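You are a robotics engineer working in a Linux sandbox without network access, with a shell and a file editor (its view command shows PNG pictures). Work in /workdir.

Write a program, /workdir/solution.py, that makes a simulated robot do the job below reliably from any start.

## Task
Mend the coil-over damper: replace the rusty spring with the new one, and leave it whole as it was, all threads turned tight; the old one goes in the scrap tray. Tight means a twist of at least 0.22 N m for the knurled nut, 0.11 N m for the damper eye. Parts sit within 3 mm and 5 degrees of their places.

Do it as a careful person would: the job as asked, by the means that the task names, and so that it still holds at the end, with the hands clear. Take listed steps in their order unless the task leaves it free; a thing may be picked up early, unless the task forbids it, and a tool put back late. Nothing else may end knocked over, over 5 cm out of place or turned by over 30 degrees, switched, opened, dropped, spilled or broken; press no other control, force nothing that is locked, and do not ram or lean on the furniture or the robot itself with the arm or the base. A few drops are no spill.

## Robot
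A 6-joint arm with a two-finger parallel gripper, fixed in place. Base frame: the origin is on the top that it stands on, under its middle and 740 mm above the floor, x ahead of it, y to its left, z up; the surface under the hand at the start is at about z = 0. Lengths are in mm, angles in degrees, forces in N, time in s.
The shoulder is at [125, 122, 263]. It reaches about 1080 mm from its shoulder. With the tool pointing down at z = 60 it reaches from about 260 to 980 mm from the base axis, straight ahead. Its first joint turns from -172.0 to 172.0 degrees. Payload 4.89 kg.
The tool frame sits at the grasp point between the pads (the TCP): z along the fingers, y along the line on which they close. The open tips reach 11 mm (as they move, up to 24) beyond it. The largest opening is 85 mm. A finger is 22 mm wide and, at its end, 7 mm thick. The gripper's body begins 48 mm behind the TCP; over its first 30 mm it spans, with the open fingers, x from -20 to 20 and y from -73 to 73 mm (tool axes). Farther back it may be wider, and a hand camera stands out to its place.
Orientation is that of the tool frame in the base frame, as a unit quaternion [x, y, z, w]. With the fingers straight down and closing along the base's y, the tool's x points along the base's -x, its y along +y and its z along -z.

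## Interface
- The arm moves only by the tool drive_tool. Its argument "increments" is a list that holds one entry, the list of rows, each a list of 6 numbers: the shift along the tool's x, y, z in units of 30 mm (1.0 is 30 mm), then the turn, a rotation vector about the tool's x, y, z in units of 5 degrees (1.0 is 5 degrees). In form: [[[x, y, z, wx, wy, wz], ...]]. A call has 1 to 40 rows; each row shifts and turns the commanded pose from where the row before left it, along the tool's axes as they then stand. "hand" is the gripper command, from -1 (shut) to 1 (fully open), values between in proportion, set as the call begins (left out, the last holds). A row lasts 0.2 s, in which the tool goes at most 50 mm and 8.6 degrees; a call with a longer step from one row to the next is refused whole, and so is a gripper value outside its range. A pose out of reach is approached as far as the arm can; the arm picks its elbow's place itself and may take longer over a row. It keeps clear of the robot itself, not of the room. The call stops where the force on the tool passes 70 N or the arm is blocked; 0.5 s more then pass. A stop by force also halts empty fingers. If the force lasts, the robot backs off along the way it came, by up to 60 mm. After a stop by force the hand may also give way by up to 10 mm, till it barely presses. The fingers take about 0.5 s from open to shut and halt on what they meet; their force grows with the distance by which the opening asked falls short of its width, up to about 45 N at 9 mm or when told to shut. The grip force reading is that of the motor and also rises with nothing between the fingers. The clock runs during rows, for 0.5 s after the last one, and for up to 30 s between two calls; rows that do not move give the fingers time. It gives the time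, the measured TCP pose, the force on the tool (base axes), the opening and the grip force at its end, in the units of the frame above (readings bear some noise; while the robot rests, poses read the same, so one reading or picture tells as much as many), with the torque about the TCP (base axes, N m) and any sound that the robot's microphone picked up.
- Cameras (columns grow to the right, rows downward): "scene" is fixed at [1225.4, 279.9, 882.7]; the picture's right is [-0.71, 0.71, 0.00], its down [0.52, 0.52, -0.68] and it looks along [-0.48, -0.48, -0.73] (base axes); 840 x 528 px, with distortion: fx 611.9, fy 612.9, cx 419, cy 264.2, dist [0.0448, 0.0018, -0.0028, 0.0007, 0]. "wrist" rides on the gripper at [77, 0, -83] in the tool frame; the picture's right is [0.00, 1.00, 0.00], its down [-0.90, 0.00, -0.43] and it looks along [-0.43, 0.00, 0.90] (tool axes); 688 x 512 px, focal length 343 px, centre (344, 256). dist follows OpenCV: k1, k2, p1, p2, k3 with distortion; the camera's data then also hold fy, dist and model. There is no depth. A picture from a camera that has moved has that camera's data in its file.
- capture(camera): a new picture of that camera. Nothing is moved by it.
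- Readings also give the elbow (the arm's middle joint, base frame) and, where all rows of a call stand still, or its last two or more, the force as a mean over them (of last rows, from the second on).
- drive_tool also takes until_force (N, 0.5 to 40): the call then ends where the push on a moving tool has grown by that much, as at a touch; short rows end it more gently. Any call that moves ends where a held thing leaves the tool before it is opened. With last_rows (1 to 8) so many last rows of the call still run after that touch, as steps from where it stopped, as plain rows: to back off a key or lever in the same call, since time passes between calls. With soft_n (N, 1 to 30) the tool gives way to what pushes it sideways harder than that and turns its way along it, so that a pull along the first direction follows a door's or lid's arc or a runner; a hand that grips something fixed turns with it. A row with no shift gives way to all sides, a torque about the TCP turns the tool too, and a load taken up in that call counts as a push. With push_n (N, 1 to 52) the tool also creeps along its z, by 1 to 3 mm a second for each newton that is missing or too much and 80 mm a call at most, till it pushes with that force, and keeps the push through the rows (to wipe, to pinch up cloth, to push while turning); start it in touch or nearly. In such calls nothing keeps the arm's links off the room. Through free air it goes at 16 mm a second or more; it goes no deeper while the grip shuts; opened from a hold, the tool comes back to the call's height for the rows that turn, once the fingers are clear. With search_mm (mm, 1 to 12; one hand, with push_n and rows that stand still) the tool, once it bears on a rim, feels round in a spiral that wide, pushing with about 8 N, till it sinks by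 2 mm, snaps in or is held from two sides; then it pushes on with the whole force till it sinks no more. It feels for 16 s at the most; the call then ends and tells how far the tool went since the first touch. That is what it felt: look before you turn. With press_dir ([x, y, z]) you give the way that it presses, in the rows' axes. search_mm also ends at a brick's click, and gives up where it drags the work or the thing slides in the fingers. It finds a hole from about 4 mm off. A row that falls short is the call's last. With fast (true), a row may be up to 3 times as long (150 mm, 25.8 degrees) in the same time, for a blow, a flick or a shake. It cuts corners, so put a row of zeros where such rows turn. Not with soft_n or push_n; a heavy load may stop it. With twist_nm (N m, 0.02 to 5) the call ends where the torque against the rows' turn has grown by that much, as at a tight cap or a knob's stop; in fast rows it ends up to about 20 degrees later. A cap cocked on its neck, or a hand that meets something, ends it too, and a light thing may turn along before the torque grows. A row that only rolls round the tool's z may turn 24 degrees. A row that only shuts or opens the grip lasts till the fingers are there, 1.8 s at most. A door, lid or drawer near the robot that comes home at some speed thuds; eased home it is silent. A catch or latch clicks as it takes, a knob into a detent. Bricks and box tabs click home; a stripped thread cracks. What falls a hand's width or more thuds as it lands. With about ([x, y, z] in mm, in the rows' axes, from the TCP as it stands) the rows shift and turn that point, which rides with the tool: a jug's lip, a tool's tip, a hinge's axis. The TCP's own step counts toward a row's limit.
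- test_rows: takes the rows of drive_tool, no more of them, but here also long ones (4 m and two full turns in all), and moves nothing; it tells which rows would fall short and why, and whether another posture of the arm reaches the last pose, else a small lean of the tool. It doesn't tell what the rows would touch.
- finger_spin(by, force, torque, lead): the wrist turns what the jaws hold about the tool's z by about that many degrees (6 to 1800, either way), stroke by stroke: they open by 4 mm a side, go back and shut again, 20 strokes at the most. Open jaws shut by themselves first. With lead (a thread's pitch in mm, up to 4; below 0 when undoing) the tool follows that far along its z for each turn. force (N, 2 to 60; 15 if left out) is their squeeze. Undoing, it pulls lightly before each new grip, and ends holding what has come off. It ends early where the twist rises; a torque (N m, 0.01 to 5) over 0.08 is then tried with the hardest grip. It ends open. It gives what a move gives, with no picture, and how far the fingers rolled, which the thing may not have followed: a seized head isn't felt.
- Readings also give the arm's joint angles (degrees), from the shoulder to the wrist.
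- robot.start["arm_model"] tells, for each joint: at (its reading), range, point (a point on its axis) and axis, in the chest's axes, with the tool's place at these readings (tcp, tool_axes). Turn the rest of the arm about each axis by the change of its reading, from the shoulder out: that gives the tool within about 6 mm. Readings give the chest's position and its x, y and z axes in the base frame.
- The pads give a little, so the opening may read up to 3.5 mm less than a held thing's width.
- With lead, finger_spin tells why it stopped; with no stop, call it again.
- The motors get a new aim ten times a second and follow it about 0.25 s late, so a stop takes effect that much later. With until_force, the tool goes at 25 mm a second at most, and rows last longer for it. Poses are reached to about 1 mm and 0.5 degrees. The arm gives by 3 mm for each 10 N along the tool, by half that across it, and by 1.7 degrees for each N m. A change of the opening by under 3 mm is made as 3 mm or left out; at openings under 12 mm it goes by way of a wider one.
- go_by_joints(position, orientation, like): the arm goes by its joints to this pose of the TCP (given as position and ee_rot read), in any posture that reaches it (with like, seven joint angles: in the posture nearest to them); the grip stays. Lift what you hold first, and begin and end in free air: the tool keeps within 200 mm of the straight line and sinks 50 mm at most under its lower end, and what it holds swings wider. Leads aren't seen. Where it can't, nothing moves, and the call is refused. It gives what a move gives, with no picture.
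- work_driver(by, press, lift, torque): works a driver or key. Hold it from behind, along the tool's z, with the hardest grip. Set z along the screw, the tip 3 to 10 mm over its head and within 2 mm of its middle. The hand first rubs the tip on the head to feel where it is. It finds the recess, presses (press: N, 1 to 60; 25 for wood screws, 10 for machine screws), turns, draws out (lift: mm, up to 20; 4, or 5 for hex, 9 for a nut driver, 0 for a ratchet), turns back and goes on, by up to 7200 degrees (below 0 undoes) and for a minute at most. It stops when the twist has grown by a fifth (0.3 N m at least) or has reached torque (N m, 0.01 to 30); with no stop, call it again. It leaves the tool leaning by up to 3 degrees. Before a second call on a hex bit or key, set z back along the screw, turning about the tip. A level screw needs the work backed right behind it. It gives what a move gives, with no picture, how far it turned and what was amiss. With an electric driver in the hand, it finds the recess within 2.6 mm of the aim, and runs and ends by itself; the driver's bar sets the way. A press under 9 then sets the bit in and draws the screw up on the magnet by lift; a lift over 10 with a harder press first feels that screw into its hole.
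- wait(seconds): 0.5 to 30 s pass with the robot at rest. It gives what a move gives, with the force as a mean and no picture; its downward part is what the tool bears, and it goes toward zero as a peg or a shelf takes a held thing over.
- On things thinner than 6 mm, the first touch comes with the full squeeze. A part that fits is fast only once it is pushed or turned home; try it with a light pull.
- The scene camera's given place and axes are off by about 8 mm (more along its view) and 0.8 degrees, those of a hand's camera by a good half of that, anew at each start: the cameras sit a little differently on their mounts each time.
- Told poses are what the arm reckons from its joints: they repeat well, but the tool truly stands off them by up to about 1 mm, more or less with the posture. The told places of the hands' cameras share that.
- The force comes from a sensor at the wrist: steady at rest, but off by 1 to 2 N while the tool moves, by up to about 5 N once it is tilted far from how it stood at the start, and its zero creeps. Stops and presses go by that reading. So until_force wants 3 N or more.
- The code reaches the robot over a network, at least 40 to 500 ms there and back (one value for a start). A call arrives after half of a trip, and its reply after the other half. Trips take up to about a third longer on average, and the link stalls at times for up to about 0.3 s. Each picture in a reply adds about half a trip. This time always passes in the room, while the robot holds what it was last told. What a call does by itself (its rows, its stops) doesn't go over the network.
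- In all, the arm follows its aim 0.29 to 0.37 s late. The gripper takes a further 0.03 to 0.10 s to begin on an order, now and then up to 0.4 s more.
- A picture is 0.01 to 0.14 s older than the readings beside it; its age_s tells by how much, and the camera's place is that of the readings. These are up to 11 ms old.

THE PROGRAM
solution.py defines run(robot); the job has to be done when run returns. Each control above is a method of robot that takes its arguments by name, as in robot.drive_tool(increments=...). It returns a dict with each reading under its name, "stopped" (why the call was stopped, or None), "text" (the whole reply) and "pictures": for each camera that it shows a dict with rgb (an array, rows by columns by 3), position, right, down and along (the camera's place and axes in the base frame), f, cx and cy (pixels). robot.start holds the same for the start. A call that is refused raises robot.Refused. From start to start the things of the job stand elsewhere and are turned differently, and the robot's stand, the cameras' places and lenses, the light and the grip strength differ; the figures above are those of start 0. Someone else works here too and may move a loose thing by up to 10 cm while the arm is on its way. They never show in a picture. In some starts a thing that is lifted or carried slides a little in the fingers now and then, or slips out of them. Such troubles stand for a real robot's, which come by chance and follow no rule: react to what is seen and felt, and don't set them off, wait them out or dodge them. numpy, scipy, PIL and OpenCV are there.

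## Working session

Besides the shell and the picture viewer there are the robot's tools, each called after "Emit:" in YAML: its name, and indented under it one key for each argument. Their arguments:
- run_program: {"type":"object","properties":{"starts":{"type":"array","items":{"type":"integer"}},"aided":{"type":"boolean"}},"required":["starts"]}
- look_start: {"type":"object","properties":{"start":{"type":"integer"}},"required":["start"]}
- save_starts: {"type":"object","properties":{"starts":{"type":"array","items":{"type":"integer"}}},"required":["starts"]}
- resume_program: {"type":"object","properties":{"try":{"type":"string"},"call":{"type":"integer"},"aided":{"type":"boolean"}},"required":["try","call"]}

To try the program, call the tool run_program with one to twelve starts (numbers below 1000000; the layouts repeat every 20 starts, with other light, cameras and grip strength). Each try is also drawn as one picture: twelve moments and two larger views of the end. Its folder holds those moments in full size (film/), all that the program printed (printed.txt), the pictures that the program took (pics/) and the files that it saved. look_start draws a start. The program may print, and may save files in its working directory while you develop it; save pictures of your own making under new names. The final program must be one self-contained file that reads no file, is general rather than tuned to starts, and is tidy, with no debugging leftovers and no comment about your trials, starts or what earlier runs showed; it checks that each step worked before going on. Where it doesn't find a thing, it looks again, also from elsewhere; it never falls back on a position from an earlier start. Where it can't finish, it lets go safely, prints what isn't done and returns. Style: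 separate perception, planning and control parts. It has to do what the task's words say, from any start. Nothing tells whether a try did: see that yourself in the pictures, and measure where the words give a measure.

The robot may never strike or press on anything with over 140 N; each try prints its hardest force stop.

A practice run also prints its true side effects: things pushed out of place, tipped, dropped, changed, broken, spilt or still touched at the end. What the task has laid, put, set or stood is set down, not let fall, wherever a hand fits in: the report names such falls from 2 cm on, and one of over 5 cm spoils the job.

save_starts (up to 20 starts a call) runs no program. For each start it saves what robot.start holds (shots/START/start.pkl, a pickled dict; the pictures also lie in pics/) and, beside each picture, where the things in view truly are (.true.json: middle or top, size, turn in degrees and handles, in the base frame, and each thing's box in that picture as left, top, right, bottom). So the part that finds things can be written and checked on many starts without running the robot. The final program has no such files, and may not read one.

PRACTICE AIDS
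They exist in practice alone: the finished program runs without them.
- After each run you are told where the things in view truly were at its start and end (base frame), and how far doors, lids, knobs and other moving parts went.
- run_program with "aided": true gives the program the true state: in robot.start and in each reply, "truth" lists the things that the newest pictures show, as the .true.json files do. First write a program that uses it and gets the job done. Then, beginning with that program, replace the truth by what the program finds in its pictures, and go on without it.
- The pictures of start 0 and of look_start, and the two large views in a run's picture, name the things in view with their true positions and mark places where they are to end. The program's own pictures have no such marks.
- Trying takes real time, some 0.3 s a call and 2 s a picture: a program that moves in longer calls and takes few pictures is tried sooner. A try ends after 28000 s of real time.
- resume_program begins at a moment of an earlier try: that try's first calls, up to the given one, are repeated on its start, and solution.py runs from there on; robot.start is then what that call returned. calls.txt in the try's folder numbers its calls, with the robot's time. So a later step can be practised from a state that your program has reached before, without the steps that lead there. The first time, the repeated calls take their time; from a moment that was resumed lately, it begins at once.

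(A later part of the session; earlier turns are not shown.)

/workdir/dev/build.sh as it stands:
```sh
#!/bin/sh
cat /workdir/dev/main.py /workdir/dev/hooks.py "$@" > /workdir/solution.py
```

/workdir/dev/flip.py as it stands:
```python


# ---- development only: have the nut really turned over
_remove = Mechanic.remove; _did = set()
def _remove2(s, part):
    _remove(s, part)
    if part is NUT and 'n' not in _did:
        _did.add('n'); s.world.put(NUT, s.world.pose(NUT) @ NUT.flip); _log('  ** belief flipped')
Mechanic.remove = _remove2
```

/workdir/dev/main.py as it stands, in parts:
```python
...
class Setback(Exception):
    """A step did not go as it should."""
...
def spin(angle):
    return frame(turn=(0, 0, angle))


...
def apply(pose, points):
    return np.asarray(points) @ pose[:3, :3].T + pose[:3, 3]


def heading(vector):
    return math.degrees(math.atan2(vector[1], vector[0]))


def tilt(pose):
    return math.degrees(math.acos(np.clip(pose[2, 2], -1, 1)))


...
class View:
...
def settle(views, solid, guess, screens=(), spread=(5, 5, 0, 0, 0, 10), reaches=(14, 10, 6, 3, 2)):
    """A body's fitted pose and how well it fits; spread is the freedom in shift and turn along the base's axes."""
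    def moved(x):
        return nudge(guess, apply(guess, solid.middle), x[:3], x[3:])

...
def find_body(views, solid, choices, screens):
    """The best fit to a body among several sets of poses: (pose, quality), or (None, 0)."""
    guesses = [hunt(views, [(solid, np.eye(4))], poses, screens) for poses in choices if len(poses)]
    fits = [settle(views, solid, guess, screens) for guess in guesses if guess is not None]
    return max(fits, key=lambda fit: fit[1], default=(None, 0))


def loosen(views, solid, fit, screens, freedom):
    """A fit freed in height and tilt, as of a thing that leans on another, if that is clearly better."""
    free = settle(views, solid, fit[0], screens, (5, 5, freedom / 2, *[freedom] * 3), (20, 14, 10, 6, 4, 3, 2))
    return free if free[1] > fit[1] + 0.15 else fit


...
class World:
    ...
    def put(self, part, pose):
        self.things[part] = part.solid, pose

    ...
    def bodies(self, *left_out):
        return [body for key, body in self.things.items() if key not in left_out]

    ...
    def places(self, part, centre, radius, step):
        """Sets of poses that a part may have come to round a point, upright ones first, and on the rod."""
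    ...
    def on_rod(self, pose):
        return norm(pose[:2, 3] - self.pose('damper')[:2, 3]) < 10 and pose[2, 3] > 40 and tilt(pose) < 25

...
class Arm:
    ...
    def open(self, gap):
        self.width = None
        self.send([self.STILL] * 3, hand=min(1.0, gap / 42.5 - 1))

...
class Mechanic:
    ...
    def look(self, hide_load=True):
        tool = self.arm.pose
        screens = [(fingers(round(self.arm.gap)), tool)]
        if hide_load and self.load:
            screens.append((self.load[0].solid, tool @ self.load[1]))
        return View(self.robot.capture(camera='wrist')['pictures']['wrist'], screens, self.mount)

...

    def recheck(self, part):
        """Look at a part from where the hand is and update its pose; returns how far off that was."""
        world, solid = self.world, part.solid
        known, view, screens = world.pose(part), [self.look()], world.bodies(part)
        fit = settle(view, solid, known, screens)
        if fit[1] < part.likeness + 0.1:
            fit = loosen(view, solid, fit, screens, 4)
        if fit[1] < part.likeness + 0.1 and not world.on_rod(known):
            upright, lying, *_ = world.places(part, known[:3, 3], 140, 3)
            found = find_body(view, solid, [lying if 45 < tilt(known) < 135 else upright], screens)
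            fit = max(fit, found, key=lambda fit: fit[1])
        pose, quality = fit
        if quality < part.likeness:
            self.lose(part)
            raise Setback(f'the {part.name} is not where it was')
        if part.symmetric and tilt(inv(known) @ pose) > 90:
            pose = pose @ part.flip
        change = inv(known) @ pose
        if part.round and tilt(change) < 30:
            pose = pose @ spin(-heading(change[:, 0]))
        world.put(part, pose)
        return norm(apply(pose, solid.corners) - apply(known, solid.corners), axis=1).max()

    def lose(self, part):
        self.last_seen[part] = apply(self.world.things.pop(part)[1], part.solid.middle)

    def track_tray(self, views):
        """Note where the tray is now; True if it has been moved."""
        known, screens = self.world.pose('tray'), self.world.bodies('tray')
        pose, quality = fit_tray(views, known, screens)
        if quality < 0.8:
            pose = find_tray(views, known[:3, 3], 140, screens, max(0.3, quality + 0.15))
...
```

```bash
cd /workdir && python - <<'EOF'
s=open('dev/main.py').read()
a=s.index("    def recheck(self, part):"); b=s.index("    def lose(self, part):")
s=s[:a]+'''    def recheck(self, part):
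        """Look at a part from where the hand is and update its pose; returns how far off that was."""
        def offset(pose):
            return norm(apply(pose, part.solid.corners) - apply(known, part.solid.corners), axis=1).max()

        known, views = self.world.pose(part), [self.look()]
        pose, quality = settle(views, part.solid, known, self.world.bodies(part))
        if quality < part.likeness + (0.1 if offset(pose) > 2 else -0.1):   # to confirm a pose takes less
            pose = self.refind(part, views, (pose, quality))
        if part.symmetric and tilt(inv(known) @ pose) > 90:
            pose = pose @ part.flip
        change = inv(known) @ pose
        if part.round and tilt(change) < 30:
            pose = pose @ spin(-heading(change[:, 0]))
        self.world.put(part, pose)
        return offset(pose)

    def refind(self, part, views, fit):
        """The pose of a part that fits badly where it should be: it may lean, or have been moved."""
        world, known, screens = self.world, self.world.pose(part), self.world.bodies(part)
        fit = loosen(views, part.solid, fit, screens, 4)
        if fit[1] < part.likeness + 0.1 and not world.on_rod(known):
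            upright, lying, *_ = world.places(part, known[:3, 3], 140, 3)
            found = find_body(views, part.solid, [lying if 45 < tilt(known) < 135 else upright], screens)
            fit = found if found[1] > fit[1] + 0.15 else fit
        if fit[1] < part.likeness:
            self.lose(part)
            raise Setback(f'the {part.name} is not where it was')
        return fit[0]

'''+s[b:]
open('dev/main.py','w').write(s)
EOF
awk 'length>120' dev/main.py
python - <<'EOF'
# how would the new rule have treated every earlier recheck that went past its first fit?
import glob,re
like={'damper eye':.35,'knurled nut':.55,'spring retainer':.6,'rusty spring':.4,'new spring':.4}
n=0
for f in sorted(glob.glob('/workdir/runs/01[1-7]*/log.txt')):
    L=open(f).read().split('\n')
    for i,l in enumerate(L):
        if l.startswith('  recheck(') or l.startswith('  !! recheck'):
            n+=1; j=i-1
            while 'picture' not in L[j]: j-=1
            if i-j>2: print(f[14:25],[x.split('>, ')[-1].split(')')[0] for x in L[j+1:i]], l.strip()[:50], l[l.find('err'):] if 'err' in l else '')
print(n)
EOF
```

```text
011_start8/ ['0.00', '1.00', '1.00'] recheck(spring retainer) -> 68.47 [0.1s] TRUE [579 err [-0.0, -0.7, 0.0]
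012_start17 ['0.00', '1.00', '1.00'] recheck(new spring) -> 84.22 [0.1s] TRUE [316.0, - err [0.6, 0.5, 0.0]
012_start17 ['0.56', '0.63', '0.63'] recheck(spring retainer) -> 0.61 [0.1s] TRUE [451. err [0.2, -0.3, -1.0]
012_start17 ['0.55', '0.56', '0.56'] !! recheck: the spring retainer is not where it wa 
012_start17 ['0.66', '0.66', '0.66'] recheck(spring retainer) -> 0.75 [0.1s] TRUE [451. err [0.3, -0.5, -1.0]
012_start17 ['0.60', '0.30', '0.30'] !! recheck: the spring retainer is not where it wa 
012_start17 ['0.59', '0.56', '0.56'] !! recheck: the spring retainer is not where it wa 
012_start17 ['0.67', '0.66', '0.66'] recheck(spring retainer) -> 0.45 [0.1s] TRUE [451. err [-0.2, -0.2, -1.0]
012_start17 ['0.59', '0.58', '0.58'] !! recheck: the spring retainer is not where it wa 
012_start17 ['0.65', '0.55', '0.55'] recheck(spring retainer) -> 0.62 [0.1s] TRUE [451. err [0.2, -0.3, -1.0]
012_start17 ['0.61', '0.59', '0.59'] recheck(spring retainer) -> 0.29 [0.1s] TRUE [451. err [0.2, -0.1, -1.0]
012_start5/ ['0.06', '0.47', '0.47'] recheck(rusty spring) -> 6.43 [0.1s] TRUE [1018.0, err [1.5, -7.4, -4.0]
012_start5/ ['0.26', '0.13', '0.13'] !! recheck: the rusty spring is not where it was 
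012_start6/ ['0.00', '0.96', '0.96'] recheck(new spring) -> 80.62 [0.1s] TRUE [629.0, - err [1.1, 0.9, 0.0]
012_start7/ ['0.00', '1.00', '1.00'] recheck(spring retainer) -> 62.32 [0.1s] TRUE [862 err [0.1, 0.1, 0.0]
012_start7/ ['0.67', '0.33', '0.33'] recheck(spring retainer) -> 0.66 [0.1s] TRUE [863. err [0.5, 0.1, -0.0]
012_start9/ ['0.00', '1.00', '1.00'] recheck(new spring) -> 66.48 [0.1s] TRUE [790.0, - err [0.4, 1.7, 0.0]
014_start20 ['0.00', '0.00', '0.99', '0.99'] recheck(new spring) -> 59.81 [0.1s] 
016_start54 ['0.00', '0.00', '1.00', '1.00'] recheck(spring retainer) -> 69.57 [0.1s] 
016_start55 ['0.00', '0.00', '1.00', '1.00'] recheck(knurled nut) -> 63.87 [0.1s] 
016_start57 ['0.00', '0.00', '0.95', '0.95'] recheck(new spring) -> 79.53 [0.1s] 
017_start50 ['0.03', '0.04', '0.90', '0.90'] recheck(new spring) -> 56.19 [0.1s] 
017_start63 ['0.00', '0.01', '1.00', '1.00'] recheck(new spring) -> 52.66 [0.1s] 
1077
```

```bash
cd /workdir && sh dev/build.sh dev/flip.py && python -c "import solution"
```

```text
(no output)
```

Emit:
run_program:
  starts: [5,12,10,14,1,15]
  aided: true

```text
start 5: the program ran to its end; ended at 863 s after 499 calls; force stops 0; side effects: none; picture: runs/021_start5/film.png
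truly, at the start (base frame, mm): new spring middle [680.0, -186.0, 45.0], turned 88.0 degrees; spring retainer middle [810.0, -155.0, 154.0], turned 180.0 degrees; knurled nut middle [810.0, -155.0, 167.0], turned -180.0 degrees; damper eye middle [810.0, -155.0, 194.0], turned 180.0 degrees; rusty spring middle [810.0, -155.0, 107.0], turned 180.0 degrees; scrap tray top [1030.0, -155.0, 4.0], turned 180.0 degrees
truly, at the end (base frame, mm): new spring middle [811.0, -155.0, 107.0], turned 76.0 degrees; spring retainer middle [810.0, -155.0, 154.0], turned -165.0 degrees; knurled nut middle [810.0, -155.0, 167.0], turned 176.0 degrees; damper eye middle [810.0, -155.0, 194.0], turned -179.0 degrees; rusty spring middle [1006.0, -156.0, 49.0], turned -180.0 degrees; scrap tray top [1030.0, -155.0, 4.0], turned -180.0 degrees; leaflet middle [712.0, -404.0, 133.0], turned -165.0 degrees
Setback: the part slipped out of the fingers.
Setback: the part slipped out of the fingers.
Setback: the knurled nut is not where it was.
Setback: the part slipped out of the fingers.
Setback: the part slipped out of the fingers.
The damper is mended and the rusty spring is scrapped.

start 12: the program ran to its end; ended at 851 s after 449 calls; force stops 0; side effects: none; picture: runs/021_start12/film.png
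truly, at the start (base frame, mm): new spring middle [790.0, -37.0, 45.0], turned 141.0 degrees; spring retainer middle [760.0, -155.0, 154.0], turned 180.0 degrees; knurled nut middle [760.0, -155.0, 167.0], turned -180.0 degrees; damper eye middle [760.0, -155.0, 194.0], turned 180.0 degrees; rusty spring middle [760.0, -155.0, 107.0], turned 180.0 degrees; scrap tray top [980.0, -155.0, 4.0], turned 180.0 degrees
truly, at the end (base frame, mm): new spring middle [761.0, -155.0, 107.0], turned 127.0 degrees; spring retainer middle [760.0, -155.0, 154.0], turned 165.0 degrees; knurled nut middle [760.0, -155.0, 167.0], turned -20.0 degrees; damper eye middle [760.0, -155.0, 194.0], turned -178.0 degrees; rusty spring middle [982.0, -157.0, 49.0], turned -179.0 degrees; leaflet middle [638.0, -373.0, 133.0], turned 171.0 degrees
Setback: the knurled nut cannot be brought there as it is held.
The damper is mended and the rusty spring is scrapped.

start 10: the program ran to its end; ended at 768 s after 453 calls; force stops 0; side effects: none; picture: runs/021_start10/film.png
truly, at the start (base frame, mm): new spring middle [602.0, -58.0, 45.0], turned 106.0 degrees; spring retainer middle [810.0, -155.0, 154.0], turned 180.0 degrees; knurled nut middle [810.0, -155.0, 167.0], turned -180.0 degrees; damper eye middle [810.0, -155.0, 194.0], turned 180.0 degrees; rusty spring middle [810.0, -155.0, 107.0], turned 180.0 degrees; scrap tray top [1030.0, -155.0, 4.0], turned 180.0 degrees
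truly, at the end (base frame, mm): new spring middle [810.0, -154.0, 107.0], turned 97.0 degrees; spring retainer middle [810.0, -155.0, 154.0], turned 165.0 degrees; knurled nut middle [810.0, -155.0, 167.0], turned -118.0 degrees; damper eye middle [810.0, -155.0, 194.0], turned 178.0 degrees; rusty spring middle [1007.0, -156.0, 49.0], turned 180.0 degrees; scrap tray top [1030.0, -155.0, 4.0], turned 180.0 degrees
Setback: the knurled nut cannot be brought there as it is held.
The damper is mended and the rusty spring is scrapped.

start 14: the program ran to its end; ended at 1350 s after 741 calls; force stops 0; side effects: none; picture: runs/021_start14/film.png
truly, at the start (base frame, mm): new spring middle [667.0, -92.0, 45.0], turned 84.0 degrees; spring retainer middle [760.0, -155.0, 154.0], turned 180.0 degrees; knurled nut middle [760.0, -155.0, 167.0], turned -180.0 degrees; damper eye middle [760.0, -155.0, 194.0], turned 180.0 degrees; rusty spring middle [760.0, -155.0, 107.0], turned 180.0 degrees; scrap tray top [980.0, -155.0, 4.0], turned 180.0 degrees
truly, at the end (base frame, mm): new spring middle [760.0, -155.0, 107.0], turned 69.0 degrees; spring retainer middle [760.0, -155.0, 154.0], turned 164.0 degrees; knurled nut middle [760.0, -155.0, 167.0], turned -57.0 degrees; damper eye middle [760.0, -155.0, 194.0], turned 178.0 degrees; rusty spring middle [983.0, -157.0, 49.0], turned -179.0 degrees
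Setback: the knurled nut finds no thread this way up.
Setback: the knurled nut cannot be brought there as it is held.
Setback: the knurled nut finds no thread this way up.
The damper is mended and the rusty spring is scrapped.

start 1: the program ran to its end; ended at 1082 s after 623 calls; force stops 0; side effects: none; picture: runs/021_start1/film.png
truly, at the start (base frame, mm): new spring middle [873.0, -232.0, 45.0], turned 87.0 degrees; spring retainer middle [810.0, -155.0, 154.0], turned 180.0 degrees; knurled nut middle [810.0, -155.0, 167.0], turned 180.0 degrees; damper eye middle [810.0, -155.0, 194.0], turned 180.0 degrees; rusty spring middle [810.0, -155.0, 107.0], turned 180.0 degrees; scrap tray top [1030.0, -155.0, 4.0], turned 180.0 degrees
truly, at the end (base frame, mm): new spring middle [811.0, -155.0, 107.0], turned 56.0 degrees; spring retainer middle [810.0, -155.0, 154.0], turned 165.0 degrees; knurled nut middle [660.0, 44.0, 5.0], turned 122.0 degrees; damper eye middle [650.0, -135.0, 21.0], turned 180.0 degrees; rusty spring middle [1009.0, -155.0, 49.0], turned -180.0 degrees; scrap tray top [1030.0, -155.0, 4.0], turned 180.0 degrees
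Setback: the part slipped out of the fingers.
Setback: the knurled nut finds no thread this way up.
Setback: the part slipped out of the fingers.
Setback: the knurled nut finds no thread this way up.
Setback: the knurled nut cannot be brought there as it is held.
Setback: the knurled nut cannot be brought there as it is held.
Setback: the thread of the knurled nut did not take.
Setback: the knurled nut finds no thread this way up.
Setback: the knurled nut cannot be brought there as it is held.
Setback: the knurled nut cannot be brought there as it is held.
Setback: the knurled nut finds no thread this way up.
Not done: fit the knurled nut; fit the damper eye.

start 15: the program ran to its end; ended at 674 s after 344 calls; force stops 0; side effects: none; picture: runs/021_start15/film.png
truly, at the start (base frame, mm): new spring middle [890.0, -174.0, 45.0], turned 108.0 degrees; spring retainer middle [810.0, -155.0, 154.0], turned 180.0 degrees; knurled nut middle [810.0, -155.0, 167.0], turned 180.0 degrees; damper eye middle [810.0, -155.0, 194.0], turned 180.0 degrees; rusty spring middle [810.0, -155.0, 107.0], turned 180.0 degrees; scrap tray top [1030.0, -155.0, 4.0], turned 180.0 degrees
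truly, at the end (base frame, mm): 
Setback: the part slipped out of the fingers.
Setback: the knurled nut has slid too far in the fingers.
Setback: the part slipped out of the fingers.
Setback: the knurled nut cannot be brought there as it is held.
Setback: the knurled nut cannot be brought there as it is held.
Setback: the knurled nut cannot be brought there as it is held.
Setback: the knurled nut cannot be brought there as it is held.
Setback: the knurled nut cannot be brought there as it is held.
Setback: the knurled nut cannot be brought there as it is held.
Setback: the knurled nut cannot be brought there as it is held.
Setback: the knurled nut cannot be brought there as it is held.
Setback: the knurled nut cannot be brought there as it is held.
Setback: the knurled nut cannot be brought there as it is held.
Setback: the knurled nut cannot be brought there as it is held.
Setback: the knurled nut cannot be brought there as it is held.
Setback: the knurled nut cannot be brought there as it is held.
Setback: the knurled nut cannot be brought there as it is held.
Setback: the knurled nut cannot be brought there as it is held.
Setback: the knurled nut cannot be brought there as it is held.
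Setback: the knurled nut cannot be brought there as it is held.
Setback: the knurled nut cannot be brought there as it is held.
Not done: fit the knurled nut; fit the damper eye.
```

```bash
cd /workdir && for s in 12 10 14 1; do echo "#### $s"; grep -v '^      #' runs/021_start$s/log.txt | grep -n -B6 -A4 '!! \(choose\)' | grep -v 'rearrange:\|fit:' | cut -c1-165 | head -34; done; echo '#### 15';  awk '/== fit \(knurled/{f=1} f' runs/021_start15/log.txt | grep -v '^      #' | cut -c1-165 | head -90
```

```text
#### 12
178-  transfer(knurled nut) -> Plan(tool=<[660.7, 63.0, 26.5] yaw 0 lean [-45.0, -0.0]> gap=59) [0.5s]
179-  settle() -> (<[634.4, 62.4, 16.5] head -89.2 tilt 90.0>, 0.48) [0.0s]
180-  recheck(knurled nut) -> 0.54 [0.0s] TRUE [640.0, 63.0, 17.0] yaw 90.0 tilt 90 err [-0.6, -0.5, -0.5]
181-  measure_hold(knurled nut) -> <[14.0, 0.0, 24.5] yaw 90 lean [-50.0, -0.0]> [0.0s]
182-  check_hold(knurled nut) -> None [0.0s] TRUE [639.0, 63.0, 42.0] yaw 90.0 tilt 90 err [-0.6, 0.5, 1.1]
183-  take(knurled nut) -> None [1.4s] TRUE [639.0, 63.0, 42.0] yaw 90.0 tilt 90 err [-0.6, 0.5, 1.1]
184:  !! choose: the knurled nut cannot be brought there as it is held
187-== recover () at call 261
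188-  choose(knurled nut) -> <[634.6, 65.1, 17.3] head -89.5 tilt 94.6> [0.0s] TRUE [639.0, 63.0, 42.0] yaw 90.0 tilt 90 err [-0.6, 0.5, 1.1]
#### 10
176-  transfer(knurled nut) -> Plan(tool=<[730.3, 61.3, 26.5] yaw 0 lean [-45.0, -0.0]> gap=59) [0.4s]
177-  settle() -> (<[704.2, 61.6, 16.5] head -90.7 tilt 90.0>, 0.50) [0.0s]
178-  recheck(knurled nut) -> 0.53 [0.0s] TRUE [709.0, 62.0, 17.0] yaw 90.0 tilt 90 err [0.2, -0.4, -0.5]
179-  measure_hold(knurled nut) -> <[14.9, 0.0, 24.8] yaw 90 lean [-52.0, -0.0]> [0.0s]
180-  check_hold(knurled nut) -> None [0.0s] TRUE [708.0, 62.0, 42.0] yaw 89.0 tilt 90 err [-1.0, -0.3, 1.3]
181-  take(knurled nut) -> None [1.1s] TRUE [708.0, 62.0, 42.0] yaw 89.0 tilt 90 err [-1.0, -0.3, 1.3]
182:  !! choose: the knurled nut cannot be brought there as it is held
185-== recover () at call 259
186-  choose(knurled nut) -> <[695.3, 64.7, 17.6] head -90.0 tilt 97.1> [0.0s] TRUE [708.0, 62.0, 42.0] yaw 89.0 tilt 90 err [-1.0, -0.3, 1.3]
#### 14
250-  transfer(knurled nut) -> Plan(tool=<[661.3, 62.1, 26.5] yaw -0 lean [-45.0, 0.0]> gap=59) [0.5s]
251-  settle() -> (<[634.9, 62.7, 16.5] head -90.8 tilt 90.0>, 0.54) [0.0s]
252-  recheck(knurled nut) -> 0.62 [0.0s] TRUE [640.0, 62.0, 17.0] yaw -90.0 tilt 90 err [-0.1, 0.6, -0.5]
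253-  measure_hold(knurled nut) -> <[12.8, 0.0, 24.4] yaw 90 lean [-49.0, 0.0]> [0.0s]
254-  check_hold(knurled nut) -> None [0.0s] TRUE [639.0, 63.0, 42.0] yaw -90.0 tilt 90 err [0.4, -0.3, 1.3]
255-  take(knurled nut) -> None [1.3s] TRUE [639.0, 63.0, 42.0] yaw -90.0 tilt 90 err [0.4, -0.3, 1.3]
256:  !! choose: the knurled nut cannot be brought there as it is held
259-== recover () at call 328
260-  choose(knurled nut) -> <[635.5, 64.9, 17.2] head -90.4 tilt 94.2> [0.0s] TRUE [639.0, 63.0, 42.0] yaw -90.0 tilt 90 err [0.4, -0.3, 1.3]
#### 1
325-  transfer(knurled nut) -> Plan(tool=<[682.0, 46.7, 26.5] yaw -0 lean [-45.0, 0.0]> gap=59) [0.5s]
326-  settle() -> (<[656.0, 47.1, 16.5] head -91.2 tilt 90.0>, 0.49) [0.0s]
327-  recheck(knurled nut) -> 0.38 [0.0s] TRUE [661.0, 46.0, 17.0] yaw -90.0 tilt 90 err [0.0, 1.0, -0.5]
328-  measure_hold(knurled nut) -> <[12.8, -0.1, 25.3] yaw 90 lean [-49.0, 0.0]> [0.0s]
329-  check_hold(knurled nut) -> None [0.0s] TRUE [661.0, 46.0, 41.0] yaw -90.0 tilt 90 err [-1.0, 0.2, 0.3]
330-  take(knurled nut) -> None [1.4s] TRUE [661.0, 46.0, 41.0] yaw -90.0 tilt 90 err [-1.0, 0.2, 0.3]
331:  !! choose: the knurled nut cannot be brought there as it is held
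334-== recover () at call 384
335-  lower(knurled nut) -> True [0.0s] TRUE [661.0, 46.0, 17.0] yaw -90.0 tilt 90 err [-1.0, 0.0, 0.0] foot 0.2
--
356-  transfer(knurled nut) -> Plan(tool=<[681.8, 32.5, 26.5] yaw -0 lean [-45.0, 0.0]> gap=59) [0.5s]
357-  settle() -> (<[655.9, 32.6, 16.5] head 89.1 tilt 90.0>, 0.48) [0.0s]
358-  recheck(knurled nut) -> 0.29 [0.0s] TRUE [661.0, 32.0, 17.0] yaw -90.0 tilt 90 err [-0.1, 0.6, -0.5]
359-  measure_hold(knurled nut) -> <[13.4, -0.1, 24.9] yaw 90 lean [-49.0, 0.0]> [0.0s]
360-  check_hold(knurled nut) -> None [0.0s] TRUE [660.0, 33.0, 41.0] yaw -90.0 tilt 90 err [-0.2, -0.2, 1.2]
361-  take(knurled nut) -> None [1.3s] TRUE [660.0, 33.0, 41.0] yaw -90.0 tilt 90 err [-0.2, -0.2, 1.2]
362:  !! choose: the knurled nut cannot be brought there as it is held
365-== recover () at call 403
366-  choose(knurled nut) -> <[644.9, 34.8, 17.2] head -90.0 tilt 94.4> [0.0s] TRUE [660.0, 33.0, 41.0] yaw -90.0 tilt 90 err [-0.2, -0.2, 1.2]
--
503-  transfer(knurled nut) -> Plan(tool=<[680.5, 64.0, 26.5] yaw -1 lean [-45.0, 0.0]> gap=59) [0.5s]
504-  settle() -> (<[654.5, 64.2, 16.5] head -90.8 tilt 90.0>, 0.49) [0.0s]
505-  recheck(knurled nut) -> 0.10 [0.0s] TRUE [660.0, 64.0, 17.0] yaw 90.0 tilt 90 err [-0.5, 0.1, -0.5]
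506-  measure_hold(knurled nut) -> <[13.9, -0.1, 24.1] yaw 90 lean [-50.0, 0.0]> [0.0s]
507-  check_hold(knurled nut) -> None [0.0s] TRUE [659.0, 64.0, 42.0] yaw 90.0 tilt 90 err [-0.4, -0.1, 1.3]
508-  take(knurled nut) -> None [1.5s] TRUE [659.0, 64.0, 42.0] yaw 90.0 tilt 90 err [-0.4, -0.1, 1.3]
509:  !! choose: the knurled nut cannot be brought there as it is held
512-== recover () at call 541
513-  choose(knurled nut) -> <[644.9, 64.9, 17.2] head -90.8 tilt 94.5> [0.0s] TRUE [659.0, 64.0, 42.0] yaw 90.0 tilt 90 err [-0.4, -0.1, 1.3]
--
535-  transfer(knurled nut) -> Plan(tool=<[672.2, 81.3, 26.5] yaw -1 lean [-45.0, 1.0]> gap=59) [0.5s]
536-  settle() -> (<[646.0, 81.1, 16.5] head 89.5 tilt 90.0>, 0.49) [0.0s]
537-  recheck(knurled nut) -> 0.72 [0.0s] TRUE [651.0, 81.0, 17.0] yaw 89.0 tilt 90 err [0.0, 0.1, -0.5]
538-  measure_hold(knurled nut) -> <[14.5, 0.0, 24.2] yaw 90 lean [-50.0, -0.0]> [0.0s]
#### 15
== fit (knurled nut) at call 253
  transfer(knurled nut) -> None [0.0s]
== rearrange (knurled nut) at call 253
  transfer(knurled nut) -> None [0.1s]
  transfer(knurled nut) -> Plan(tool=<[660.4, -15.7, 25.9] yaw -0 lean [-45.0, -0.0]> gap=59) [0.2s]
  transfer(knurled nut) -> Plan(tool=<[660.4, -15.7, 25.9] yaw -0 lean [-45.0, -0.0]> gap=59) [0.2s]
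  settle() -> (<[651.4, -15.5, 10.0] yaw -181 lean [-0.0, -0.0]>, 0.94) [0.0s]
  recheck(knurled nut) -> 0.96 [0.0s] TRUE [651.0, -15.0, 5.0] yaw 127.0 tilt 0 err [0.4, -0.5, 0.0]
  transfer(knurled nut) -> Plan(tool=<[661.4, -15.5, 25.9] yaw -0 lean [-45.0, -0.0]> gap=59) [0.1s]
  settle() -> (<[651.3, -15.4, 10.0] yaw -179 lean [-0.0, -0.0]>, 0.83) [0.0s]
  recheck(knurled nut) -> 0.13 [0.0s] TRUE [651.0, -15.0, 5.0] yaw 127.0 tilt 0 err [0.3, -0.4, 0.0]
  measure_hold(knurled nut) -> <[-2.5, 0.1, 17.4] head -90.0 tilt 44.8> [0.0s]
  check_hold(knurled nut) -> None [0.0s] TRUE [650.0, -15.0, 30.0] yaw 130.0 tilt 0 err [0.6, -0.6, 2.2]
  take(knurled nut) -> None [0.5s] TRUE [650.0, -15.0, 30.0] yaw 130.0 tilt 0 err [0.6, -0.6, 2.2]
  choose(knurled nut) -> <[654.7, 43.9, 16.5] head -90.0 tilt 90.0> [0.0s] TRUE [650.0, -15.0, 30.0] yaw 130.0 tilt 0 err [0.6, -0.6, 2.2]
  measure_hold(knurled nut) -> <[-3.8, 0.1, 19.5] head -90.0 tilt 45.0> [0.0s]
  check_hold(knurled nut) -> None [0.0s] TRUE [662.0, 44.0, 58.0] yaw 90.0 tilt 90 err [-0.5, -0.3, -0.5]
  measure_hold(knurled nut) -> <[-4.2, 0.1, 19.9] head -90.0 tilt 45.0> [0.0s]
  check_hold(knurled nut) -> None [0.0s] TRUE [660.0, 44.0, 34.0] yaw 90.0 tilt 90 err [0.0, -0.8, -0.8]
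  carry(knurled nut) -> None [0.1s] TRUE [660.0, 44.0, 34.0] yaw 90.0 tilt 90 err [-0.1, -0.7, -0.8]
  lower(knurled nut) -> True [0.0s] TRUE [660.0, 44.0, 17.0] yaw 90.0 tilt 90 err [-0.1, -0.8, -0.7] foot -0.2
  settle() -> (<[654.6, 48.6, 16.5] head -88.5 tilt 90.0>, 1.00) [0.0s]
  recheck(knurled nut) -> 5.77 [0.0s] TRUE [660.0, 49.0, 17.0] yaw 90.0 tilt 90 err [-0.4, -0.2, -0.5]
  rearrange(knurled nut) -> None [2.2s] TRUE [660.0, 49.0, 17.0] yaw 90.0 tilt 90 err [-0.4, -0.2, -0.5]
  transfer(knurled nut) -> None [0.0s]
== rearrange (knurled nut) at call 272
  transfer(knurled nut) -> Plan(tool=<[680.6, 49.3, 26.5] yaw 1 lean [-45.0, -1.0]> gap=59) [0.7s]
  transfer(knurled nut) -> Plan(tool=<[680.6, 49.3, 26.5] yaw 1 lean [-45.0, -1.0]> gap=59) [0.7s]
  settle() -> (<[654.9, 48.6, 16.5] head -89.7 tilt 90.0>, 0.70) [0.0s]
  recheck(knurled nut) -> 0.67 [0.0s] TRUE [660.0, 49.0, 17.0] yaw 90.0 tilt 90 err [-0.1, -0.4, -0.5]
  transfer(knurled nut) -> Plan(tool=<[680.9, 48.7, 26.5] yaw 0 lean [-45.0, -0.0]> gap=59) [0.5s]
  settle() -> (<[654.9, 48.1, 16.5] head -88.8 tilt 90.0>, 0.49) [0.0s]
  recheck(knurled nut) -> 0.53 [0.0s] TRUE [660.0, 49.0, 17.0] yaw 90.0 tilt 90 err [-0.1, -0.8, -0.5]
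  measure_hold(knurled nut) -> <[12.9, -0.0, 25.0] yaw 90 lean [-49.0, 0.0]> [0.0s]
  check_hold(knurled nut) -> None [0.0s] TRUE [659.0, 49.0, 42.0] yaw 90.0 tilt 90 err [-0.3, -0.3, -0.3]
  take(knurled nut) -> None [1.4s] TRUE [659.0, 49.0, 42.0] yaw 90.0 tilt 90 err [-0.3, -0.3, -0.3]
  choose(knurled nut) -> <[669.7, 23.9, 0.0] head -90.0 tilt 0.0> [0.0s] TRUE [659.0, 49.0, 42.0] yaw 90.0 tilt 90 err [-0.3, -0.3, -0.3]
  measure_hold(knurled nut) -> <[13.2, 0.1, 23.7] yaw 90 lean [-46.0, -0.0]> [0.0s]
  check_hold(knurled nut) -> None [0.0s] TRUE [669.0, 24.0, 46.0] yaw 32.0 tilt 176 err [-1.8, -1.0, -0.3]
  measure_hold(knurled nut) -> <[13.3, 0.1, 23.3] yaw 90 lean [-46.0, -0.0]> [0.0s]
  check_hold(knurled nut) -> None [0.0s] TRUE [671.0, 24.0, 21.0] yaw 32.0 tilt 178 err [-2.1, -0.4, -0.1]
  carry(knurled nut) -> None [0.1s] TRUE [671.0, 24.0, 21.0] yaw 32.0 tilt 178 err [-2.1, -0.4, -0.1]
  lower(knurled nut) -> True [0.0s] TRUE [671.0, 24.0, 5.0] yaw 32.0 tilt 180 err [-1.8, -0.1, -0.4] foot -0.5
  settle() -> (<[669.2, 23.9, -0.0] head -89.7 tilt 0.0>, 0.88) [0.0s]
  recheck(knurled nut) -> 0.10 [0.0s] TRUE [671.0, 24.0, 5.0] yaw 32.0 tilt 180 err [-1.8, -0.1, -0.0]
  rearrange(knurled nut) -> None [2.2s] TRUE [671.0, 24.0, 5.0] yaw 32.0 tilt 180 err [-1.8, -0.1, -0.0]
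  transfer(knurled nut) -> Plan(tool=<[669.2, 23.9, 24.9] yaw -15 lean [-0.0, 0.0]> gap=59) [0.0s]
  transfer(knurled nut) -> Plan(tool=<[669.2, 23.9, 24.9] yaw -15 lean [-0.0, 0.0]> gap=59) [0.0s]
  settle() -> (<[671.0, 23.9, -0.0] head -91.1 tilt 0.0>, 1.00) [0.0s]
  recheck(knurled nut) -> 1.76 [0.0s] TRUE [671.0, 24.0, 5.0] yaw 32.0 tilt 180 err [-0.0, -0.1, -0.0]
  transfer(knurled nut) -> Plan(tool=<[671.0, 23.9, 24.9] yaw -15 lean [-0.0, 0.0]> gap=59) [0.0s]
  settle() -> (<[671.0, 23.9, 0.0] head -91.5 tilt 0.0>, 0.99) [0.0s]
  recheck(knurled nut) -> 0.07 [0.0s] TRUE [671.0, 24.0, 5.0] yaw 32.0 tilt 180 err [-0.0, -0.1, 0.0]
  measure_hold(knurled nut) -> <[2.1, -0.6, 48.3] yaw 90 lean [-6.0, 1.0]> [0.1s]
  !! check_hold: the knurled nut has slid too far in the fingers
  !! take: the knurled nut has slid too far in the fingers
  !! fit: the knurled nut has slid too far in the fingers
== recover () at call 300
  !! lower: the part slipped out of the fingers
  !! put_aside: the part slipped out of the fingers
  !! recover: the part slipped out of the fingers
== recover () at call 301
  recover() -> None [0.0s]
== fit (knurled nut) at call 305
  settle() -> (<[1029.7, -155.5, -0.0] head 0.1 tilt 0.0>, 0.82) [0.0s]
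  track_tray() -> False [0.0s]
  settle() -> (<[701.9, -318.8, 0.0] head 19.0 tilt 0.0>, 1.00) [0.0s]
== inspect (knurled nut, [670.9, 23.5, 5.0]) at call 307
  settle() -> (<[670.5, 22.9, 0.0] head 0.8 tilt 0.0>, 0.99) [0.0s]
  settle() -> (<[665.9, 23.2, 16.5] head 104.9 tilt 90.0>, 0.40) [0.0s]
  find_body() -> (<[670.5, 22.9, 0.0] head 0.8 tilt 0.0>, 0.99) [0.2s]
  settle() -> (<[670.5, 23.0, 0.2] head 0.8 tilt 1.0>, 0.98) [0.0s]
  inspect(knurled nut) -> True [0.4s] TRUE [671.0, 24.0, 5.0] yaw 29.0 tilt 180 err [-0.5, -1.1, 0.0]
  transfer(knurled nut) -> Plan(tool=<[670.5, 22.9, 24.9] yaw -14 lean [0.0, 0.0]> gap=59) [0.0s]
  transfer(knurled nut) -> Plan(tool=<[670.5, 22.9, 24.9] yaw -14 lean [0.0, 0.0]> gap=59) [0.0s]
  settle() -> (<[670.4, 22.9, 0.0] head -0.9 tilt 0.0>, 1.00) [0.0s]
  recheck(knurled nut) -> 0.15 [0.0s] TRUE [671.0, 24.0, 5.0] yaw 29.0 tilt 180 err [-0.6, -1.1, 0.0]
  transfer(knurled nut) -> Plan(tool=<[670.4, 22.9, 24.9] yaw -14 lean [0.0, 0.0]> gap=59) [0.0s]
  settle() -> (<[670.4, 23.1, 0.0] head -1.6 tilt 0.0>, 1.00) [0.0s]
  recheck(knurled nut) -> 0.22 [0.0s] TRUE [671.0, 24.0, 5.0] yaw 29.0 tilt 180 err [-0.6, -0.9, 0.0]
  measure_hold(knurled nut) -> <[-0.4, 0.1, 25.9] yaw 90 lean [-0.0, -0.0]> [0.0s]
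  check_hold(knurled nut) -> None [0.0s] TRUE [671.0, 23.0, 29.0] yaw 29.0 tilt 180 err [0.0, -0.1, 0.3]
  take(knurled nut) -> None [0.2s] TRUE [671.0, 23.0, 29.0] yaw 29.0 tilt 180 err [0.0, -0.1, 0.3]
  choose(knurled nut) -> <[809.7, -156.1, 171.0] head -121.5 tilt 0.0> [0.0s] TRUE [671.0, 23.0, 29.0] yaw 29.0 tilt 180 err [0.0, -0.1, 0.3]
  measure_hold(knurled nut) -> <[-1.5, 0.1, 19.6] yaw 90 lean [0.0, -0.0]> [0.0s]
  check_hold(knurled nut) -> None [0.0s] TRUE [809.0, -155.0, 228.0] yaw -175.0 tilt 180 err [-0.8, -0.7, -0.6]
  measure_hold(knurled nut) -> <[-0.9, 0.1, 19.4] yaw 90 lean [1.0, -0.0]> [0.0s]
  check_hold(knurled nut) -> None [0.0s] TRUE [809.0, -156.0, 197.0] yaw -175.0 tilt 180 err [-0.6, -0.4, -0.4]
  carry(knurled nut) -> None [0.1s] TRUE [809.0, -156.0, 197.0] yaw -175.0 tilt 179 err [-0.5, -0.5, -0.2]
  lower(knurled nut) -> True [0.0s] TRUE [809.0, -156.0, 175.0] yaw -175.0 tilt 179 err [-0.1, -0.2, -0.7] foot 169.3
```

View /workdir/runs/021_start15/film.png

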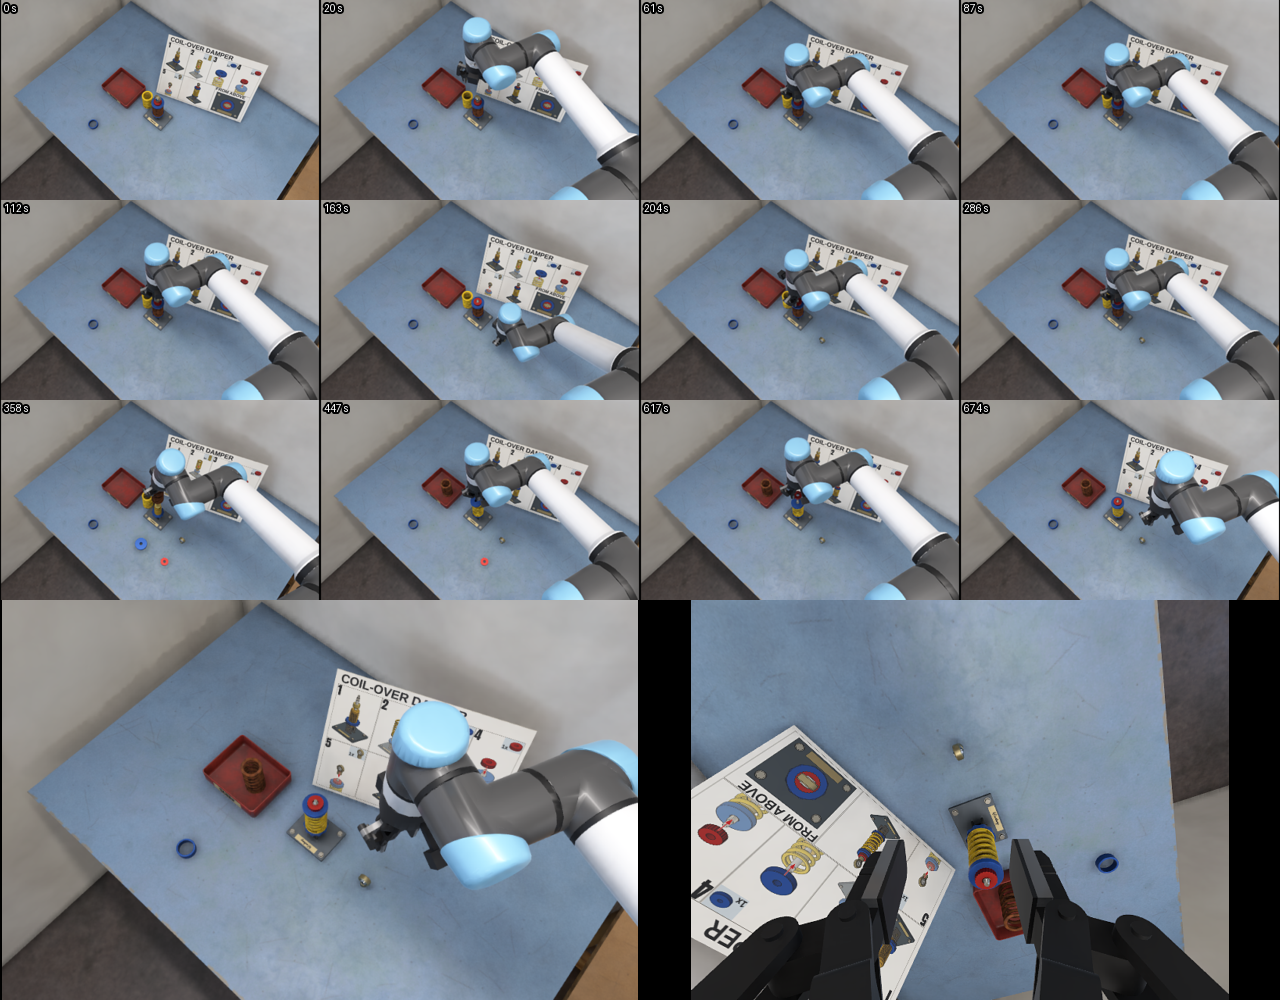

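```bash
cd /workdir && awk '/lower\(knurled nut\).*foot 169.3/{f=1} f' runs/021_start15/log.txt | cut -c1-175 | head -42; echo '#### 1'; grep -n -B30 -A2 '!! start_thread: the thread' runs/021_start1/log.txt | cut -c1-175
```

```text
  lower(knurled nut) -> True [0.0s] TRUE [809.0, -156.0, 175.0] yaw -175.0 tilt 179 err [-0.1, -0.2, -0.7] foot 169.3
      #329 t=633.2 rows=4 {} p=[809.5, -156.5, 189.0] yaw=140.2 lean=[0.6, -0.7] F=[-0.15, -0.33, 0.49] T=0.01 Z=0.014 gap=32.8 
      #330 t=635.0 rows=4 {} p=[809.5, -156.7, 187.6] yaw=140.2 lean=[0.5, -0.6] F=[0.12, -0.6, 0.37] T=0.01 Z=0.014 gap=32.8 
      #331 t=636.7 rows=4 {} p=[809.5, -156.7, 187.7] yaw=140.2 lean=[0.5, -0.6] F=[0.05, -0.67, 0.34] T=0.01 Z=0.014 gap=32.8 
      #332 t=638.5 rows=4 {} p=[809.6, -156.5, 186.6] yaw=140.2 lean=[0.5, -0.6] F=[-0.1, -0.85, 0.39] T=0.01 Z=0.014 gap=32.8 
      #333 t=640.2 rows=4 {} p=[809.6, -156.5, 186.6] yaw=140.2 lean=[0.5, -0.6] F=[-0.17, -0.88, 0.39] T=0.01 Z=0.014 gap=32.8 
      #334 t=641.9 rows=4 {} p=[809.4, -156.7, 185.6] yaw=140.2 lean=[0.5, -0.6] F=[-0.33, -0.75, 0.45] T=0.0 Z=0.014 gap=32.8 
      #335 t=643.6 rows=4 {} p=[809.4, -156.7, 185.6] yaw=140.2 lean=[0.5, -0.6] F=[-0.35, -0.68, 0.44] T=0.01 Z=0.014 gap=32.8 
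      #336 t=645.3 rows=4 {} p=[809.4, -156.7, 185.6] yaw=140.2 lean=[0.5, -0.6] F=[-0.3, -0.73, 0.47] T=0.01 Z=0.014 gap=32.8 
      #337 t=654.4 rows=40 {'twist_nm': 0.38} p=[810.1, -156.5, 185.2] yaw=-175.9 lean=[1.0, -0.1] F=[-0.8, -0.4, 0.2] T=0.0 Z=0.014 gap=32.8 
      #338 t=655.5 rows=1 {'twist_nm': 0.38} p=[810.0, -156.5, 185.1] yaw=-184.0 lean=[0.9, -0.0] F=[-0.9, -0.8, -0.1] T=0.01 Z=0.014 gap=32.8 
      #339 t=657.1 rows=4 {} p=[810.0, -156.5, 185.0] yaw=-184.0 lean=[0.9, -0.0] F=[-1.09, -0.96, 2.15] T=0.01 Z=0.014 gap=32.8 
      #340 t=658.9 rows=4 {} p=[810.1, -156.5, 215.4] yaw=-184.0 lean=[0.9, -0.0] F=[-0.2, 0.1, -0.2] T=-0.01 Z=0.014 gap=32.8 
  !! choose: the knurled nut cannot be brought there as it is held
  !! start_thread: the knurled nut cannot be brought there as it is held
  !! fit: the knurled nut cannot be brought there as it is held
== recover () at call 340
  !! choose: the knurled nut cannot be brought there as it is held
  !! put_aside: the knurled nut cannot be brought there as it is held
  !! recover: the knurled nut cannot be brought there as it is held
== recover () at call 340
  !! choose: the knurled nut cannot be brought there as it is held
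  !! put_aside: the knurled nut cannot be brought there as it is held
  !! recover: the knurled nut cannot be brought there as it is held
== recover () at call 340
  !! choose: the knurled nut cannot be brought there as it is held
  !! put_aside: the knurled nut cannot be brought there as it is held
  !! recover: the knurled nut cannot be brought there as it is held
== recover () at call 340
  !! choose: the knurled nut cannot be brought there as it is held
  !! put_aside: the knurled nut cannot be brought there as it is held
  !! recover: the knurled nut cannot be brought there as it is held
== recover () at call 340
  !! choose: the knurled nut cannot be brought there as it is held
  !! put_aside: the knurled nut cannot be brought there as it is held
  !! recover: the knurled nut cannot be brought there as it is held
== recover () at call 340
  !! choose: the knurled nut cannot be brought there as it is held
  !! put_aside: the knurled nut cannot be brought there as it is held
  !! recover: the knurled nut cannot be brought there as it is held
== recover () at call 340
  !! choose: the knurled nut cannot be brought there as it is held
#### 1
858-  measure_hold(knurled nut) -> <[0.2, 0.1, 25.1] yaw 90 lean [-1.0, -0.0]> [0.0s]
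859-  check_hold(knurled nut) -> None [0.0s] TRUE [809.0, -155.0, 221.0] yaw 118.0 tilt 180 err [0.4, -0.0, 0.2]
860-      #446 t=771.5 rows=5 {} p=[809.9, -155.4, 216.8] yaw=140.2 lean=[-0.5, 0.4] F=[0.4, 0.1, 0.3] T=0.04 Z=0.003 gap=33.6 
861-      #447 picture v108
862-  measure_hold(knurled nut) -> <[0.2, 0.1, 24.9] yaw 90 lean [-1.0, -0.0]> [0.0s]
863-  check_hold(knurled nut) -> None [0.0s] TRUE [810.0, -155.0, 197.0] yaw 118.0 tilt 180 err [-0.2, -0.4, -0.1]
864-      #448 t=772.8 rows=2 {} p=[809.9, -155.4, 216.9] yaw=140.2 lean=[-0.5, 0.4] F=[0.4, -0.2, 0.5] T=0.05 Z=0.003 gap=33.6 
865-  carry(knurled nut) -> None [0.1s] TRUE [810.0, -155.0, 197.0] yaw 118.0 tilt 180 err [-0.2, -0.4, 0.0]
866-      #449 t=774.9 rows=7 {'until_force': 4} p=[809.4, -154.6, 201.6] yaw=140.2 lean=[-0.5, 0.4] F=[0.6, -0.6, 0.5] T=0.02 Z=0.003 gap=33.6 
867-      #450 t=777.1 rows=11 {'until_force': 3} p=[809.7, -154.8, 194.9] yaw=140.2 lean=[-0.5, 0.4] F=[1.5, -0.3, -0.7] T=0.03 Z=0.003 gap=33.6 ["stopped in row 8: the force
868-  lower(knurled nut) -> True [0.0s] TRUE [809.0, -155.0, 175.0] yaw 118.0 tilt 180 err [0.6, 0.2, 0.0] foot 170.0
869-      #451 t=778.7 rows=4 {} p=[809.7, -154.8, 195.2] yaw=140.2 lean=[-0.5, 0.4] F=[1.05, -0.2, -0.28] T=0.03 Z=0.003 gap=33.6 
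870-      #452 t=780.2 rows=4 {} p=[809.6, -154.8, 194.1] yaw=140.2 lean=[-0.5, 0.4] F=[0.77, -0.31, 0.15] T=0.01 Z=0.003 gap=33.6 
871-      #453 t=781.7 rows=4 {} p=[809.6, -154.8, 194.2] yaw=140.2 lean=[-0.5, 0.4] F=[0.69, -0.3, 0.2] T=0.02 Z=0.003 gap=33.6 
872-      #454 t=783.2 rows=4 {} p=[809.6, -154.6, 193.4] yaw=140.2 lean=[-0.5, 0.4] F=[0.21, 0.01, 0.17] T=0.02 Z=0.003 gap=33.6 
873-      #455 t=784.8 rows=4 {} p=[809.6, -154.6, 193.3] yaw=140.2 lean=[-0.5, 0.4] F=[0.11, 0.1, 0.14] T=0.03 Z=0.003 gap=33.6 
874-      #456 t=786.3 rows=4 {} p=[809.5, -154.7, 192.1] yaw=140.2 lean=[-0.5, 0.4] F=[0.29, -0.05, 0.11] T=0.03 Z=0.003 gap=33.6 
875-      #457 t=787.9 rows=4 {} p=[809.5, -154.7, 192.1] yaw=140.2 lean=[-0.5, 0.4] F=[0.38, -0.14, 0.11] T=0.02 Z=0.003 gap=33.6 
876-      #458 t=789.4 rows=4 {} p=[809.4, -154.7, 191.3] yaw=140.2 lean=[-0.5, 0.4] F=[0.32, -0.2, 0.27] T=0.03 Z=0.003 gap=33.6 
877-      #459 t=798.1 rows=40 {'twist_nm': 0.38} p=[809.5, -154.7, 191.6] yaw=-175.9 lean=[-0.7, -0.0] F=[0.4, -0.1, 0.1] T=0.02 Z=0.003 gap=33.6 
878-      #460 t=799.1 rows=1 {'twist_nm': 0.38} p=[809.5, -154.7, 191.0] yaw=-183.7 lean=[-0.7, -0.1] F=[0.8, -0.5, 0.2] T=0.03 Z=0.003 gap=33.6 
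879-      #461 t=800.6 rows=4 {} p=[809.6, -154.7, 192.1] yaw=-183.7 lean=[-0.7, -0.1] F=[0.53, -0.29, 0.25] T=0.03 Z=0.003 gap=33.6 
880-      #462 t=802.1 rows=4 {} p=[809.6, -154.7, 192.1] yaw=-183.7 lean=[-0.7, -0.1] F=[0.48, -0.3, 0.27] T=0.01 Z=0.003 gap=33.6 
881-      #463 t=803.6 rows=4 {} p=[809.7, -155.0, 193.0] yaw=-183.7 lean=[-0.7, -0.1] F=[0.59, -0.48, 0.3] T=0.03 Z=0.003 gap=33.6 
882-      #464 t=805.2 rows=4 {} p=[809.7, -155.0, 193.0] yaw=-183.7 lean=[-0.7, -0.1] F=[0.6, -0.52, 0.32] T=0.01 Z=0.003 gap=33.6 
883-      #465 t=806.7 rows=4 {} p=[809.7, -154.7, 193.8] yaw=-183.7 lean=[-0.7, -0.1] F=[0.67, -0.17, 0.34] T=0.01 Z=0.003 gap=33.6 
884-      #466 t=808.2 rows=4 {} p=[809.7, -154.8, 194.7] yaw=-183.7 lean=[-0.7, -0.1] F=[0.32, -0.23, 0.32] T=0.01 Z=0.003 gap=33.6 
885-      #467 t=809.8 rows=4 {} p=[809.7, -154.8, 194.6] yaw=-183.7 lean=[-0.7, -0.1] F=[0.3, -0.32, 0.3] T=0.0 Z=0.003 gap=33.6 
886-      #468 t=811.3 rows=4 {} p=[809.8, -154.8, 195.4] yaw=-183.6 lean=[-0.7, -0.1] F=[0.43, -0.43, 0.35] T=0.01 Z=0.003 gap=33.6 
887-      #469 t=812.8 rows=4 {} p=[809.9, -154.9, 198.3] yaw=-183.7 lean=[-0.7, -0.1] F=[0.14, -0.17, 0.02] T=0.0 Z=0.003 gap=33.6 
888:  !! start_thread: the thread of the knurled nut did not take
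889-  !! fit: the thread of the knurled nut did not take
890-== recover () at call 469
```

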